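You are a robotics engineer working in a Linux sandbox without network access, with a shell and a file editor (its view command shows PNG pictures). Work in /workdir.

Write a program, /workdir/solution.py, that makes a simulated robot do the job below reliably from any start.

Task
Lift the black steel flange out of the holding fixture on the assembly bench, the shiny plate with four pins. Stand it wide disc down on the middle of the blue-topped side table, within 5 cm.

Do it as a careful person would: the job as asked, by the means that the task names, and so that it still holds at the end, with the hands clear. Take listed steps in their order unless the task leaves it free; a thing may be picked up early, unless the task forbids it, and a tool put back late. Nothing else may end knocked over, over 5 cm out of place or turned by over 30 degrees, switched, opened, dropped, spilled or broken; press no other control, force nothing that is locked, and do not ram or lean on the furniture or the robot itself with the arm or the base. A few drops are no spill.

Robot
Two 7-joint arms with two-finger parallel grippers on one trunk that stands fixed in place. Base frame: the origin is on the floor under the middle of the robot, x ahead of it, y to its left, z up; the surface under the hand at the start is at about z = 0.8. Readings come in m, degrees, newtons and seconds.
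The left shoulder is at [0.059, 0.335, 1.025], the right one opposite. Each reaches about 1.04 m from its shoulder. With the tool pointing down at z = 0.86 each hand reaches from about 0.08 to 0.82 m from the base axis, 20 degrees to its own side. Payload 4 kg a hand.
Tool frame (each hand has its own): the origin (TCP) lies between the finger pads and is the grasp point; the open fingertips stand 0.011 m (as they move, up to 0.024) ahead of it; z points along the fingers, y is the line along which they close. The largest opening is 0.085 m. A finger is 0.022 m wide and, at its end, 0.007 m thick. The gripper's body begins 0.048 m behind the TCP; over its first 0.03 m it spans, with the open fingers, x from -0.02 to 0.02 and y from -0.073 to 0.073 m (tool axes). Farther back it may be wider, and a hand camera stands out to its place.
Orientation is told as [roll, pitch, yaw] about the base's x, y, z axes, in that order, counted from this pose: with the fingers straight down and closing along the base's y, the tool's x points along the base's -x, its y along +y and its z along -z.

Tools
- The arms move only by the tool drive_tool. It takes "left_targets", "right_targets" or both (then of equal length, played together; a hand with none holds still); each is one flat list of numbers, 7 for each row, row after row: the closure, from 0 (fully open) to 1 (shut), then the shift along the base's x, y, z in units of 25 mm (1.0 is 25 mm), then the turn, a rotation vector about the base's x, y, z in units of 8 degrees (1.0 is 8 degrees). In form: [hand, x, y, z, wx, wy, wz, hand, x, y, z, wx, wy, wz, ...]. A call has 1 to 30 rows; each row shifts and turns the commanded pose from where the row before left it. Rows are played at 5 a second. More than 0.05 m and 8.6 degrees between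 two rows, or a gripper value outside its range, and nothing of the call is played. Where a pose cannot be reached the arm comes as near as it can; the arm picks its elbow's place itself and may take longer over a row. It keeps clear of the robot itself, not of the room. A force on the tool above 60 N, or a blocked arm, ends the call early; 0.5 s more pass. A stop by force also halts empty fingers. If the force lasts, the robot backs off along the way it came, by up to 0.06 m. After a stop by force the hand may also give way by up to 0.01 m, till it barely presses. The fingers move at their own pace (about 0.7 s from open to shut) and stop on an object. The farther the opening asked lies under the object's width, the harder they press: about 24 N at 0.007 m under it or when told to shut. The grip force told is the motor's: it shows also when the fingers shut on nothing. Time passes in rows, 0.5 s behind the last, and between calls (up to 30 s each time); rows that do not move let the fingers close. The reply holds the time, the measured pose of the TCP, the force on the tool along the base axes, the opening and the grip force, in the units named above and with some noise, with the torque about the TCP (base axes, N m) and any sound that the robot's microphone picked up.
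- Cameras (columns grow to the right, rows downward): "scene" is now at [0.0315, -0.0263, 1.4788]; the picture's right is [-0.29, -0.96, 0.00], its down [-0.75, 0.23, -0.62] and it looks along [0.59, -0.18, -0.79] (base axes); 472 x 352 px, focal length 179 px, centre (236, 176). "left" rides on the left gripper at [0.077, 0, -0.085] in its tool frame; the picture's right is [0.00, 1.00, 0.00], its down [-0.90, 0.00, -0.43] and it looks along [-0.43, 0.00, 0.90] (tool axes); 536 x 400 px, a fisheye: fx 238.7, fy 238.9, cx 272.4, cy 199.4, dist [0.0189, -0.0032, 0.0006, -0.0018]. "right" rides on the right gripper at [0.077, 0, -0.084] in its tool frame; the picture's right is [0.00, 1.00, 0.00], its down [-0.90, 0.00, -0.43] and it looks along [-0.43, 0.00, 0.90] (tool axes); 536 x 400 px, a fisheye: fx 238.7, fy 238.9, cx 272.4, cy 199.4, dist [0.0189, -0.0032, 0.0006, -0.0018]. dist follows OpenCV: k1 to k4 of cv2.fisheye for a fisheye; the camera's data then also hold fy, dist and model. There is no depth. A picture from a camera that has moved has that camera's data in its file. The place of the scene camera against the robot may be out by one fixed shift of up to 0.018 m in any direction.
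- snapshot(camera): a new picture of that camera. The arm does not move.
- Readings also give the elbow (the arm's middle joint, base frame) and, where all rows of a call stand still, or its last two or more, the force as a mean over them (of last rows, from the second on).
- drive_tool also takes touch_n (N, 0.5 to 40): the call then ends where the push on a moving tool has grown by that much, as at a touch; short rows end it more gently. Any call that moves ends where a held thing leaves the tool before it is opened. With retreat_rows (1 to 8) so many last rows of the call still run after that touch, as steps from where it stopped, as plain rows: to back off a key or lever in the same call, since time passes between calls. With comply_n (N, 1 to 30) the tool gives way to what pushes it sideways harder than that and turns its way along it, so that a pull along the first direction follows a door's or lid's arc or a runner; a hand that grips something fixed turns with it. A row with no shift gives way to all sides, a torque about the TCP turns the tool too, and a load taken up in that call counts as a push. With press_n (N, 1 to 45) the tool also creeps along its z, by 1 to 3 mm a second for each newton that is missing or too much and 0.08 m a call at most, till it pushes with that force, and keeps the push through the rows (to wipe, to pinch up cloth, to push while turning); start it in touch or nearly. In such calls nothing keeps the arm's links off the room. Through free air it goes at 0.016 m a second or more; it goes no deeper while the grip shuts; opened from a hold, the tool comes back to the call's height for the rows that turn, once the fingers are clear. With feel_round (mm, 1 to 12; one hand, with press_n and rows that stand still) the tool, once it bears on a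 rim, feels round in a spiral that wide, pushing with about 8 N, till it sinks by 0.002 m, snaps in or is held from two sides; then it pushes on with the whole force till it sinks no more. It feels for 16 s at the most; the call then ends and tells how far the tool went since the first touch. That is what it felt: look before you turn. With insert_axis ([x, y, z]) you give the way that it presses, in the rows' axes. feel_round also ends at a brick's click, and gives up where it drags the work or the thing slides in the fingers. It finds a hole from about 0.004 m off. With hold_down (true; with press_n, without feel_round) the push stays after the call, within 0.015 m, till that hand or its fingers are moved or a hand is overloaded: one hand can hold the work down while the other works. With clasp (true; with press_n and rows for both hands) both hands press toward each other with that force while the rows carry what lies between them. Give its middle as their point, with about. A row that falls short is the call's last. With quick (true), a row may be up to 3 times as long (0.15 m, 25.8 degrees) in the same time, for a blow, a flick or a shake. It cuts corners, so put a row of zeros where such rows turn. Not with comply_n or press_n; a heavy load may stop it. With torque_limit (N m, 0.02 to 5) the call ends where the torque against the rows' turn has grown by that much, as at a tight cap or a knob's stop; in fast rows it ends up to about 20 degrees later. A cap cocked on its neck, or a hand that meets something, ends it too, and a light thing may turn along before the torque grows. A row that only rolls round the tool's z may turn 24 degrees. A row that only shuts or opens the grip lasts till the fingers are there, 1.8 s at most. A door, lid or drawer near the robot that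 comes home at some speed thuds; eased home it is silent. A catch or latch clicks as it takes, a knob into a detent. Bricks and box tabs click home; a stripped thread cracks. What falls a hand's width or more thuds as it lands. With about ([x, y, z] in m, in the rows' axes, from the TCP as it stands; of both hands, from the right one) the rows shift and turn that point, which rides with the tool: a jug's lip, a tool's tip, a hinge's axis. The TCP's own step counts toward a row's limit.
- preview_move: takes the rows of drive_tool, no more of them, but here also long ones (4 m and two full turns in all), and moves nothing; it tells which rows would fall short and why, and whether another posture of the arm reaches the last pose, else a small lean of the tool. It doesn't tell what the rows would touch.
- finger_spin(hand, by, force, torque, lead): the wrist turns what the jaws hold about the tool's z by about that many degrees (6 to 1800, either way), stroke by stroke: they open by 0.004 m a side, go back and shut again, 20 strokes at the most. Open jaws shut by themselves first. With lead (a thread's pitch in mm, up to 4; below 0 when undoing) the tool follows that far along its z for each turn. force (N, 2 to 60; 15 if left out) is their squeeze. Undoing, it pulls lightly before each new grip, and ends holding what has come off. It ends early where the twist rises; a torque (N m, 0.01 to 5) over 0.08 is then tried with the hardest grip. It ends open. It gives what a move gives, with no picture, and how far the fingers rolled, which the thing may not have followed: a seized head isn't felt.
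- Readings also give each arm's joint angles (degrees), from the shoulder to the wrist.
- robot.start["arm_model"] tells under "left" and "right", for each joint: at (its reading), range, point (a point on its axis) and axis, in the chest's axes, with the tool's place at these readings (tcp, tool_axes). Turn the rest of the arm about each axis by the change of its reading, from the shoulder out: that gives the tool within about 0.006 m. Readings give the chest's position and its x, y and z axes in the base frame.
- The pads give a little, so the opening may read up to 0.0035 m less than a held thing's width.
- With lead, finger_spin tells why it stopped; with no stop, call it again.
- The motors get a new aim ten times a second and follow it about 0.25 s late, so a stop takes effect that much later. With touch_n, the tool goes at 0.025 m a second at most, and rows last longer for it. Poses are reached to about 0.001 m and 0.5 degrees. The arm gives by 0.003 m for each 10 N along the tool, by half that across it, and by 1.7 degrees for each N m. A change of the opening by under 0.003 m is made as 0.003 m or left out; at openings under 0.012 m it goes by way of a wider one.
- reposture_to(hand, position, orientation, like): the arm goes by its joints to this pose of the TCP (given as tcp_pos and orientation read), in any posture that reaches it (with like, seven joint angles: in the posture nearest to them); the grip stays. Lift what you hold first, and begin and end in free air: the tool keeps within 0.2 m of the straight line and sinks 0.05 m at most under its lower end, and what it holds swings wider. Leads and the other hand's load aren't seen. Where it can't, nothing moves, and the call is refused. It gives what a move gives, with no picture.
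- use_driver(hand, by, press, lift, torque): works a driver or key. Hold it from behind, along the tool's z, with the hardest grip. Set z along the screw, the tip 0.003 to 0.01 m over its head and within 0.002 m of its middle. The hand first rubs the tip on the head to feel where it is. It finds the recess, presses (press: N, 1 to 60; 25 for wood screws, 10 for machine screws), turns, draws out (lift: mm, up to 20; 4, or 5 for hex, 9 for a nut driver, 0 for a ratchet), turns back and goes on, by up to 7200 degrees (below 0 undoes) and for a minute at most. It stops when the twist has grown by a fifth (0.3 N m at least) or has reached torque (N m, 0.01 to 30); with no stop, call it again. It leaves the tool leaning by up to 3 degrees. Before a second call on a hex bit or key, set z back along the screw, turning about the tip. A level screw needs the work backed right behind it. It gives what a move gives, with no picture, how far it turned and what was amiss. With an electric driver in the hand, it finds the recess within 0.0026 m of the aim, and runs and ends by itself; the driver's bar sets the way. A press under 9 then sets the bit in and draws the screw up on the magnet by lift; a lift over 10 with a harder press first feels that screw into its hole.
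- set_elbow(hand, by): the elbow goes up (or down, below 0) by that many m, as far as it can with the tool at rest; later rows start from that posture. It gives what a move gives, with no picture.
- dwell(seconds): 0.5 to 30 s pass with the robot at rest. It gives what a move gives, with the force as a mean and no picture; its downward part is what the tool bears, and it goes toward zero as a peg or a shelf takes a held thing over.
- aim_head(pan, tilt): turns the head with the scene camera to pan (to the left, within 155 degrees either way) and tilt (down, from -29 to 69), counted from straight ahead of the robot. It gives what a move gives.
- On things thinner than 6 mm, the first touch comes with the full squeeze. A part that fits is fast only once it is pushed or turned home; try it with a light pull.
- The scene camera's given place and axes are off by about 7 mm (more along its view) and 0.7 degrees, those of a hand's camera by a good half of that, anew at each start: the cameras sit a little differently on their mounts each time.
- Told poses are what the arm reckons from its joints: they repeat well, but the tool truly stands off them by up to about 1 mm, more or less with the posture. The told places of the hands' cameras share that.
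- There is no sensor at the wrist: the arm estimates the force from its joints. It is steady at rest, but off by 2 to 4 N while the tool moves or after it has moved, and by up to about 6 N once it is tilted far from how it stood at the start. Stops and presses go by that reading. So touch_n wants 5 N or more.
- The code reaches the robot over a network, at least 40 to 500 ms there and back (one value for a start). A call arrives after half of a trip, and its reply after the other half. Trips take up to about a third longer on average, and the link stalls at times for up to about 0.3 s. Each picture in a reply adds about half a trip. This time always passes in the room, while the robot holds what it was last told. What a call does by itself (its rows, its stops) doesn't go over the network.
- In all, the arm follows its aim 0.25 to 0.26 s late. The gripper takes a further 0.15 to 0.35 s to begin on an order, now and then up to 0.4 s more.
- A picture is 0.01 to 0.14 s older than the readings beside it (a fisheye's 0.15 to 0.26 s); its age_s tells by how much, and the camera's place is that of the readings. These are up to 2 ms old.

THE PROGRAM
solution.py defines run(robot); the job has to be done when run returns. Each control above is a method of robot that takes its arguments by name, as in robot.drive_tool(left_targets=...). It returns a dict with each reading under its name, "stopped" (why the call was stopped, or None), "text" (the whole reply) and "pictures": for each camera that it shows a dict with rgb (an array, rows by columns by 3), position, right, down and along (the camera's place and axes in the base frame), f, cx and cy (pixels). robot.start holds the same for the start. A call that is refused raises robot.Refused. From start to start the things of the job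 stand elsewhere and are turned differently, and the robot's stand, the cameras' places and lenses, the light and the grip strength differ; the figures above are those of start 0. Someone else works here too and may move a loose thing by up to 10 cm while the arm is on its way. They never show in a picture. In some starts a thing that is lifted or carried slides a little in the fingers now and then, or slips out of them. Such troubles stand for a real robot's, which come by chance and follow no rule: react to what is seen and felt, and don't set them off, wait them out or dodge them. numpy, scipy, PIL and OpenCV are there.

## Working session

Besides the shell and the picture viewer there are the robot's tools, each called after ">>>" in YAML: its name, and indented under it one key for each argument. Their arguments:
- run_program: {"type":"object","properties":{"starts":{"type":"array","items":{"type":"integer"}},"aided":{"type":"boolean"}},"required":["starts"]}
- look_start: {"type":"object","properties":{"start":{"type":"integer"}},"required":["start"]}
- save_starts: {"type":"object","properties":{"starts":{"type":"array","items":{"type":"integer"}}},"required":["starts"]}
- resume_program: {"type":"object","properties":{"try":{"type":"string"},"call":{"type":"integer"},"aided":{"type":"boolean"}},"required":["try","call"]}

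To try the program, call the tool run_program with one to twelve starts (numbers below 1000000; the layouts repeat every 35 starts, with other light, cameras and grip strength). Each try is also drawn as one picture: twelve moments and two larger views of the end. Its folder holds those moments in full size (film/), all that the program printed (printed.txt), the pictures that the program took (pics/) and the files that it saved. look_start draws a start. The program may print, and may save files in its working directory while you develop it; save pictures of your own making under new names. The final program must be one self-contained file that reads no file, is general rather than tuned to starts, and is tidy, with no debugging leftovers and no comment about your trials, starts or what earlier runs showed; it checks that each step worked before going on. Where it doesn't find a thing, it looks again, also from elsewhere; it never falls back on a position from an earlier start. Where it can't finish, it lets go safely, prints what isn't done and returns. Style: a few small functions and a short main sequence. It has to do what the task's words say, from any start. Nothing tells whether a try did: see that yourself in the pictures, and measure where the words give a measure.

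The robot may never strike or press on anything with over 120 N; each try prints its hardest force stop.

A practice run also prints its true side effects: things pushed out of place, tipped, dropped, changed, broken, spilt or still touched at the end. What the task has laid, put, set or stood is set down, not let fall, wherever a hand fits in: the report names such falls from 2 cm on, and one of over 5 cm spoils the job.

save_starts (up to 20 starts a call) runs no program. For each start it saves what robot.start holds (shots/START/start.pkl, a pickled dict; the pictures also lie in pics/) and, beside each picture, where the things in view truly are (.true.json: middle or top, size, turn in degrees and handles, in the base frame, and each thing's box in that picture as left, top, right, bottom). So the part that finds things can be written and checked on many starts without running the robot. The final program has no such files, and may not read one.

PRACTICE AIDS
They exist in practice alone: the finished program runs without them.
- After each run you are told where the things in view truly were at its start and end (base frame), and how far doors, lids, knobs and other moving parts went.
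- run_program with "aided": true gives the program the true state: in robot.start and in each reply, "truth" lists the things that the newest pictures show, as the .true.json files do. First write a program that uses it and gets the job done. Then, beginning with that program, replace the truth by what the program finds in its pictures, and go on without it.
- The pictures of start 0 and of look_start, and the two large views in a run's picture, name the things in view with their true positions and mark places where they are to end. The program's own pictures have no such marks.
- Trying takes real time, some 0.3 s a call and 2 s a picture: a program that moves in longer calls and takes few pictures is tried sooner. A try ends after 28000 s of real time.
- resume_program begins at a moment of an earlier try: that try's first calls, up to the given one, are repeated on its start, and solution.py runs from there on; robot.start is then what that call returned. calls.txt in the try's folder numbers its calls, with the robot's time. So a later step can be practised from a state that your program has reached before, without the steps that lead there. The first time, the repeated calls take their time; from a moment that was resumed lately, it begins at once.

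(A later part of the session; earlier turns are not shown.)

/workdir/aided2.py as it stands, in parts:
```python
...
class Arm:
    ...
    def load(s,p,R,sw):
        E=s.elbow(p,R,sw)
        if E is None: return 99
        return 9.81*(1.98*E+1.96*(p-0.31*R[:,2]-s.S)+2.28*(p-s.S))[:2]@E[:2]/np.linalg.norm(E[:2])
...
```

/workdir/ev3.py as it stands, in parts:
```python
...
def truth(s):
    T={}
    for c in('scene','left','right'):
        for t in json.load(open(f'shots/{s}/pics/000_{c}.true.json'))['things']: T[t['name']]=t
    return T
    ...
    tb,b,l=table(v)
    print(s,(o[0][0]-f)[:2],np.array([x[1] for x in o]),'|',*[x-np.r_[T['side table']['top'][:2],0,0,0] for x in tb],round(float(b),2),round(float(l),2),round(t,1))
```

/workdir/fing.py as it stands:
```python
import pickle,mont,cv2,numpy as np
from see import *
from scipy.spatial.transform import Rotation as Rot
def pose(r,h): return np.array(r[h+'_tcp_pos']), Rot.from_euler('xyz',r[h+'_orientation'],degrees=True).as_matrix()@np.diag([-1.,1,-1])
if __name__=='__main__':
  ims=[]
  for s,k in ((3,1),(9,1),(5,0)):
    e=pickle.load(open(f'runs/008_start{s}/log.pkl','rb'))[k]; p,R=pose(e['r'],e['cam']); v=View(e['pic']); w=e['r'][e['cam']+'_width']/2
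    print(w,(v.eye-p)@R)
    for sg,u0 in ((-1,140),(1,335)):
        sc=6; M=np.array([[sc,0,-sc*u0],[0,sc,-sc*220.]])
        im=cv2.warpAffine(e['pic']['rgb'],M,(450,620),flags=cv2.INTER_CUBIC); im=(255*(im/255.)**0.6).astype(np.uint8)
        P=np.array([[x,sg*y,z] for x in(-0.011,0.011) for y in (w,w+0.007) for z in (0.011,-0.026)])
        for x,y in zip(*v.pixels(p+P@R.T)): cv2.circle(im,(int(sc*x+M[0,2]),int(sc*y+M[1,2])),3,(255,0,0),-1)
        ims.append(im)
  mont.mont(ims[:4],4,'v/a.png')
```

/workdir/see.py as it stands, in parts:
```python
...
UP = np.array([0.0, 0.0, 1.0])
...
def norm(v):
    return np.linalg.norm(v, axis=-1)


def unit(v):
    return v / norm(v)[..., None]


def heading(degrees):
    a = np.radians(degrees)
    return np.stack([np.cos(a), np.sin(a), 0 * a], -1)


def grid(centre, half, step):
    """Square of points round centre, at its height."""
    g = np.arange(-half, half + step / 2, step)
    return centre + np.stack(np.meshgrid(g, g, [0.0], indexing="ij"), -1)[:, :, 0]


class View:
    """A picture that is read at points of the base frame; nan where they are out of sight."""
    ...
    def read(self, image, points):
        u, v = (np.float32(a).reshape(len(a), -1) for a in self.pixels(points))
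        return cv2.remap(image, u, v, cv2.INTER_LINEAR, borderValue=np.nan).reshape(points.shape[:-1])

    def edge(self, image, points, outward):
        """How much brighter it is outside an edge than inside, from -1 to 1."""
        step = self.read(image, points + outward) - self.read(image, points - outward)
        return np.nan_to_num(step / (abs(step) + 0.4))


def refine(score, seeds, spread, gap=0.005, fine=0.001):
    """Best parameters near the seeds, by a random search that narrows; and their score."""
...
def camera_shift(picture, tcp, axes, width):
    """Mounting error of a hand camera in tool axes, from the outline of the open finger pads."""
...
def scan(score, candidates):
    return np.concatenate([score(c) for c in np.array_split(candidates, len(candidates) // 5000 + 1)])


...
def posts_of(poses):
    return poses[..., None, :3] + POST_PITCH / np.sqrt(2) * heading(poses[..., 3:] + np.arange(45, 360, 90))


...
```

```bash
cd /workdir; cat > ev4.py <<'E'
import pickle,json,time,glob
from see import *
from fing import pose
from ev3 import truth
np.set_printoptions(precision=2,suppress=True,linewidth=170)
def spots(view,hands):
    points=grid(np.array([0.7,0,0.87]),0.75,0.008).reshape(-1,3)
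    points=points[(points[:,0]>0.3)&(points[:,0]<1.05)]
    rays=heading(np.arange(0,360,20))
    dark=view.light+2*abs(view.blue)
    inner=view.read(dark,points[:,None]+0.012*UP+0.042*rays)
    outer=view.read(view.ground,points[:,None]+np.vstack([0.075*rays,0.1*rays]))
    s=np.minimum(np.percentile(outer,35,axis=1),0)-np.maximum(np.percentile(inner,50,axis=1),-1.0)
    s=np.nan_to_num(s,nan=-9)
    rays=unit(points-view.eye)
    s[np.min([norm(np.cross(rays,h-view.eye)) for h in hands],0)<0.06]=-9
    out=[]
    for k in range(3):
        i=s.argmax(); out.append((points[i],s[i])); s[norm(points-points[i])<0.15]=-9
    return out
def brush(view,near):
    feet=grid(near,0.45,0.005).reshape(-1,1,3)
    side=0.028*unit(np.cross(feet-view.eye,UP))
    stem=feet+np.linspace(0.075,0.13,6)[:,None]*UP
    beside=np.minimum(view.read(view.blue,stem+side),view.read(view.blue,stem-side)).clip(max=0)
    s=np.sort(np.nan_to_num(beside-view.read(view.blue,stem)),1)[:,1]
    i=s.argmax(); far=norm(feet[:,0]-feet[i,0])>0.1
    return feet[i,0],s[i],s[far].max(),feet[far][s[far].argmax(),0]-near,s[norm(feet[:,0]-near)<0.15].max()
if __name__=='__main__':
  for s in range(35):
    st=pickle.load(open(f'shots/{s}/start.pkl','rb')); T=truth(s); v=View(st['pictures']['scene'])
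    hands=[p-R[:,2]*d for p,R in(pose(st,'left'),pose(st,'right')) for d in(0.02,0.07,0.12,0.17)]+[st['pictures'][c]['position'] for c in('left','right')]
    f=np.array(T['dark drive flange']['centre']); o=spots(v,hands)
    b=brush(v,np.r_[f[:2],0.87])
    print(s,(o[0][0]-f)[:2],np.array([x[1] for x in o]),'|',b[0],np.array(b[1:3]),b[3],round(float(b[4]),2))
  for d in sorted(glob.glob('runs/008_*')):
    L=pickle.load(open(d+'/log.pkl','rb')); e=L[1]; f=np.array(e['truth']['dark drive flange']['centre'])
    b=brush(View(e['pic']),np.r_[f[:2],0.87]); print(d,b[0],np.array(b[1:3]),b[3],round(float(b[4]),2),L[-1]['truth'].get('grease brush',{}).get('centre'))
E
python ev4.py
```

```text
0 [ 0.01 -0.04] [0.72 0.25 0.13] | [0.94 0.02 0.87] [0.27 0.01] [ 0.04 -0.36  0.  ] 0.0
1 [ 0.12 -0.58] [0.99 0.66 0.15] | [ 0.89 -0.    0.87] [0.44 0.24] [ 0.2  -0.25  0.  ] 0.01
2 [-0.04 -0.48] [1.   0.69 0.16] | [0.98 0.1  0.87] [0.44 0.06] [ 0.29 -0.19  0.  ] 0.01
3 [ 0.06 -0.67] [0.94 0.73 0.17] | [0.76 0.04 0.87] [0.45 0.02] [ 0.07 -0.26  0.  ] 0.01
4 [ 0.17 -0.66] [0.93 0.64 0.19] | [0.85 0.04 0.87] [0.45 0.05] [-0.15 -0.18  0.  ] 0.01
5 [0.22 0.1 ] [0.45 0.43 0.36] | [ 0.52 -0.13  0.87] [0.46 0.13] [-0.05  0.1   0.  ] 0.13
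6 [ 0.   -0.05] [0.65 0.17 0.17] | [ 0.82 -0.03  0.87] [0.44 0.1 ] [ 0.13 -0.28  0.  ] 0.0
7 [-0.02  0.01] [0.8  0.23 0.14] | [ 0.92 -0.03  0.87] [0.33 0.01] [-0.26 -0.21  0.  ] 0.0
8 [-0.11 -0.52] [0.88 0.75 0.27] | [0.88 0.08 0.87] [0.48 0.26] [ 0.14 -0.26  0.  ] 0.0
9 [0.25 0.07] [1.   0.61 0.21] | [ 0.42 -0.16  0.87] [0.52 0.03] [0.05 0.11 0.  ] 0.03
10 [ 0.02 -0.55] [1.   0.67 0.2 ] | [ 1.05 -0.01  0.87] [0.52 0.3 ] [ 0.31 -0.26  0.  ] 0.0
11 [-0.03 -0.04] [0.73 0.49 0.24] | [0.95 0.12 0.87] [0.42 0.03] [0.02 0.38 0.  ] 0.01
12 [-0.01  0.01] [0.71 0.5  0.25] | [0.98 0.06 0.87] [0.39 0.11] [ 0.28 -0.29  0.  ] 0.01
13 [ 0.08 -0.5 ] [1.   0.67 0.17] | [0.85 0.03 0.87] [0.48 0.25] [ 0.15 -0.26  0.  ] 0.01
14 [-0.05 -0.49] [0.99 0.73 0.18] | [1.05 0.06 0.87] [0.35 0.06] [ 0.36 -0.24  0.  ] 0.01
15 [-0.02 -0.03] [0.65 0.31 0.3 ] | [0.97 0.08 0.87] [0.39 0.07] [-0.21 -0.2   0.  ] 0.0
16 [ 0.1  -0.51] [0.96 0.74 0.35] | [0.94 0.08 0.87] [0.5  0.11] [ 0.25 -0.27  0.  ] 0.0
17 [ 0.01 -0.03] [0.63 0.29 0.2 ] | [ 1.01 -0.04  0.87] [0.26 0.1 ] [-0.2 -0.2  0. ] 0.0
18 [-0.07 -0.56] [0.94 0.66 0.33] | [1.09 0.1  0.87] [0.31 0.17] [ 0.35 -0.24  0.  ] 0.01
19 [ 0.01 -0.52] [0.99 0.7  0.28] | [0.95 0.1  0.87] [0.42 0.07] [ 0.26 -0.24  0.  ] -0.0
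20 [-0.01 -0.03] [0.67 0.14 0.09] | [ 0.82 -0.03  0.87] [0.39 0.07] [-0.19 -0.18  0.  ] 0.0
21 [ 0.07 -0.48] [1.   0.69 0.13] | [0.88 0.04 0.87] [0.41 0.05] [ 0.19 -0.26  0.  ] 0.01
22 [ 0.07 -0.62] [0.79 0.63 0.3 ] | [1.01 0.12 0.87] [0.43 0.01] [-0.11 -0.38  0.  ] 0.0
23 [ 0.02 -0.55] [0.94 0.7  0.24] | [0.99 0.08 0.87] [0.5  0.03] [ 0.3  -0.21  0.  ] 0.0
24 [-0.01 -0.02] [0.7  0.3  0.16] | [1.1  0.02 0.87] [0.32 0.07] [ 0.36 -0.28  0.  ] 0.01
25 [ 0.02 -0.01] [0.57 0.5  0.14] | [ 0.91 -0.03  0.87] [0.29 0.04] [ 0.22 -0.28  0.  ] 0.01
26 [-0.08 -0.48] [1.   0.6  0.19] | [0.83 0.1  0.87] [0.5 0.2] [ 0.12 -0.22  0.  ] 0.0
27 [-0.01 -0.02] [0.68 0.18 0.12] | [0.94 0.02 0.87] [0.37 0.06] [-0.2 -0.2  0. ] 0.0
28 [-0.04 -0.53] [0.9  0.7  0.28] | [0.96 0.06 0.87] [0.32 0.04] [-0.25 -0.21  0.  ] 0.01
29 [ 0.   -0.02] [0.67 0.17 0.14] | [ 0.99 -0.09  0.87] [0.36 0.02] [-0.21 -0.19  0.  ] 0.0
30 [-0.11 -0.58] [1.   0.71 0.18] | [ 1.04 -0.01  0.87] [0.24 0.05] [ 0.3  -0.31  0.  ] 0.01
31 [ 0.02 -0.53] [1.   0.72 0.29] | [0.81 0.09 0.87] [0.57 0.03] [ 0.12 -0.25  0.  ] 0.01
32 [-0.1  -0.57] [1.   0.64 0.17] | [0.94 0.03 0.87] [0.44 0.02] [ 0.2  -0.26  0.  ] 0.0
33 [ 0.06 -0.66] [0.99 0.62 0.12] | [0.96 0.11 0.87] [0.34 0.03] [-0.2  -0.18  0.  ] 0.01
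34 [-0.02 -0.02] [0.67 0.55 0.22] | [0.94 0.07 0.87] [0.4 0.2] [ 0.25 -0.22  0.  ] 0.01
runs/008_start0 [0.57 0.64 0.87] [0.19 0.02] [-0.06  0.04  0.  ] 0.02 [0.924, 0.03, 0.936]
runs/008_start1 [0.89 0.01 0.87] [0.55 0.17] [-0.09  0.36  0.  ] 0.06 [0.901, -0.02, 0.936]
runs/008_start12 [0.99 0.09 0.87] [0.48 0.25] [-0.1   0.33  0.  ] 0.12 [1.011, 0.08, 0.936]
runs/008_start3 [0.8  0.06 0.87] [0.58 0.26] [-0.1   0.36  0.  ] 0.07 [0.798, 0.03, 0.936]
runs/008_start5 [ 0.54 -0.14  0.87] [0.53 0.13] [0.01 0.01 0.  ] 0.13 [0.522, -0.13, 0.936]
runs/008_start7 [0.92 0.   0.87] [0.41 0.23] [-0.1   0.35  0.  ] 0.06 [0.931, -0.02, 0.936]
runs/008_start8 [0.92 0.1  0.87] [0.56 0.24] [-0.09  0.38  0.  ] 0.07 [0.923, 0.08, 0.936]
runs/008_start9 [ 0.55 -0.87  0.87] [0.08 0.04] [-0.05  0.04  0.  ] 0.04 [0.428, -0.18, 0.936]
```

```bash
cd /workdir; cat > ev5.py <<'E'
import pickle,glob,sys,time
import see
from see import *
from fing import pose
np.set_printoptions(precision=2,suppress=True,linewidth=170)
rays = heading(np.arange(0, 360, 24))
def A(view, feet, gap):
    foot = view.edge(view.light, feet[:, None] + 0.004 * UP + 0.0245 * rays, gap * rays)
    collar = view.edge(view.light, feet[:, None] + 0.054 * UP + 0.0218 * rays, gap * rays)
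    return (foot.mean(1) + abs(collar).mean(1)) / 2
def B(view, feet, gap):
    facing = unit(view.eye-feet)@rays.T
    foot = view.edge(view.light, feet[:, None] + 0.002 * UP + 0.024 * rays, gap * rays)
    collar = view.edge(view.light, feet[:, None] + 0.054 * UP + 0.0218 * rays, -gap * rays)
    return (foot*(facing>-0.1)+collar*(facing>0)).mean(1)
def C(view, feet, gap):
    facing = unit(view.eye-feet)@rays.T
    foot = view.edge(view.light, feet[:, None] + 0.002 * UP + 0.024 * rays, gap * rays)
    collar = view.edge(view.light, feet[:, None] + 0.054 * UP + 0.0218 * rays, -gap * rays)
    tint = view.edge(view.blue*4, feet[:, None] + 0.054 * UP + 0.0218 * rays, gap * rays)
    return (foot*(facing>-0.1)+collar*(facing>0)+tint).mean(1)
D=[]
for d in sorted(glob.glob('runs/008_*')):
    L=pickle.load(open(d+'/log.pkl','rb'))
    tb=np.array(L[0]['truth']['side table']['top']); sg=np.sign(tb[1])
    for e in L[1:3]:
        h=e['cam']; tcp,R=pose(e['r'],h)
        if e['tag']=='look1': s=camera_shift(e['pic'],tcp,R,e['r'][h+'_width'])[0]
        D.append((d[-2:]+e['tag'],View(e['pic'],R@s),np.r_[tb[:2]-sg*np.array([0.15,0.67]),0.87],np.array(e['truth']['dark drive flange']['centre'])-UP*0.032))
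for n,v,c,f in D:
    out=[]
    for F in (A,B):
        def score(poses,gap): return F(v,posts_of(poses).reshape(-1,3),gap).reshape(-1,4).mean(1)
        poses=np.array([[*p,yaw] for p in grid(f,0.16,0.008).reshape(-1,3) for yaw in range(0,90,6)])
        t=time.time(); s=scan(lambda p:score(p,0.005),poses)
        q,sc=refine(score,poses[np.argsort(-s)[:30]],np.array([0.004,0.004,0.003,3]))
        far=norm(poses[:,:3]-c)>0.04
        q2,sc2=refine(score,poses[far][np.argsort(-s[far])[:30]],np.array([0.004,0.004,0.003,3]))
        out+=[((q[:3]-c)*1000).round(),round((q[3]+45)%90-45,1),np.array([s.max(),s[far].max(),sc,sc2]),'|']
    print(n,*out)
E
python ev5.py
```

```text
t0look1 [-7. -1.  5.] -0.3 [0.41 0.28 0.37 0.26] | [-9. -1. 10.] -0.4 [0.38 0.2  0.4  0.23] |
t0look2 [-3. -0.  5.] -0.4 [0.26 0.24 0.28 0.19] | [-3.  0.  5.] -0.3 [0.4  0.24 0.41 0.23] |
t1look1 [-2.  0.  5.] 0.1 [0.35 0.22 0.32 0.17] | [-2.  0.  6.] 0.1 [0.42 0.21 0.4  0.22] |
t1look2 [-2. -1.  1.] 0.1 [0.35 0.24 0.34 0.23] | [-1. -1.  0.] 0.6 [0.37 0.21 0.36 0.21] |
12look1 [-4. -1.  7.] 0.1 [0.33 0.22 0.32 0.18] | [-4. -1.  8.] -0.5 [0.34 0.23 0.41 0.23] |
12look2 [-2. -0.  2.] -0.1 [0.34 0.25 0.33 0.22] | [-3. -0.  4.] -0.6 [0.35 0.21 0.35 0.22] |
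t3look1 [-4.  1.  6.] 0.6 [0.35 0.21 0.33 0.18] | [-4.  1.  9.] 0.5 [0.46 0.21 0.42 0.25] |
t3look2 [-2. -0.  3.] 0.6 [0.36 0.25 0.34 0.21] | [-2.  0.  4.] 0.5 [0.41 0.24 0.38 0.22] |
t5look1 [-1. -1.  6.] -0.1 [0.33 0.21 0.32 0.2 ] | [-1. -1.  7.] -0.3 [0.42 0.24 0.45 0.22] |
t5look2 [-0. -1.  3.] -0.0 [0.33 0.3  0.32 0.2 ] | [-0. -0.  3.] -0.2 [0.41 0.25 0.36 0.21] |
t7look1 [-4.  1.  7.] -0.1 [0.29 0.21 0.29 0.15] | [-3.  1.  8.] -0.3 [0.31 0.21 0.34 0.19] |
t7look2 [-1.  2.  2.] -0.0 [0.33 0.26 0.3  0.2 ] | [-0.  2.  4.] 0.4 [0.34 0.24 0.31 0.23] |
t8look1 [-2.  2.  8.] 0.1 [0.35 0.22 0.35 0.19] | [-2.  3.  9.] 0.6 [0.33 0.21 0.43 0.25] |
t8look2 [-1.  2.  2.] 0.2 [0.43 0.28 0.38 0.21] | [-1.  2.  3.] 0.4 [0.37 0.23 0.41 0.24] |
t9look1 [-1. -3.  6.] 0.3 [0.34 0.23 0.33 0.16] | [-0. -2.  7.] 0.0 [0.33 0.19 0.34 0.21] |
t9look2 [-0. -3.  3.] -0.2 [0.32 0.27 0.3  0.22] | [ 1. -3.  4.] -0.7 [0.29 0.2  0.31 0.2 ] |
```

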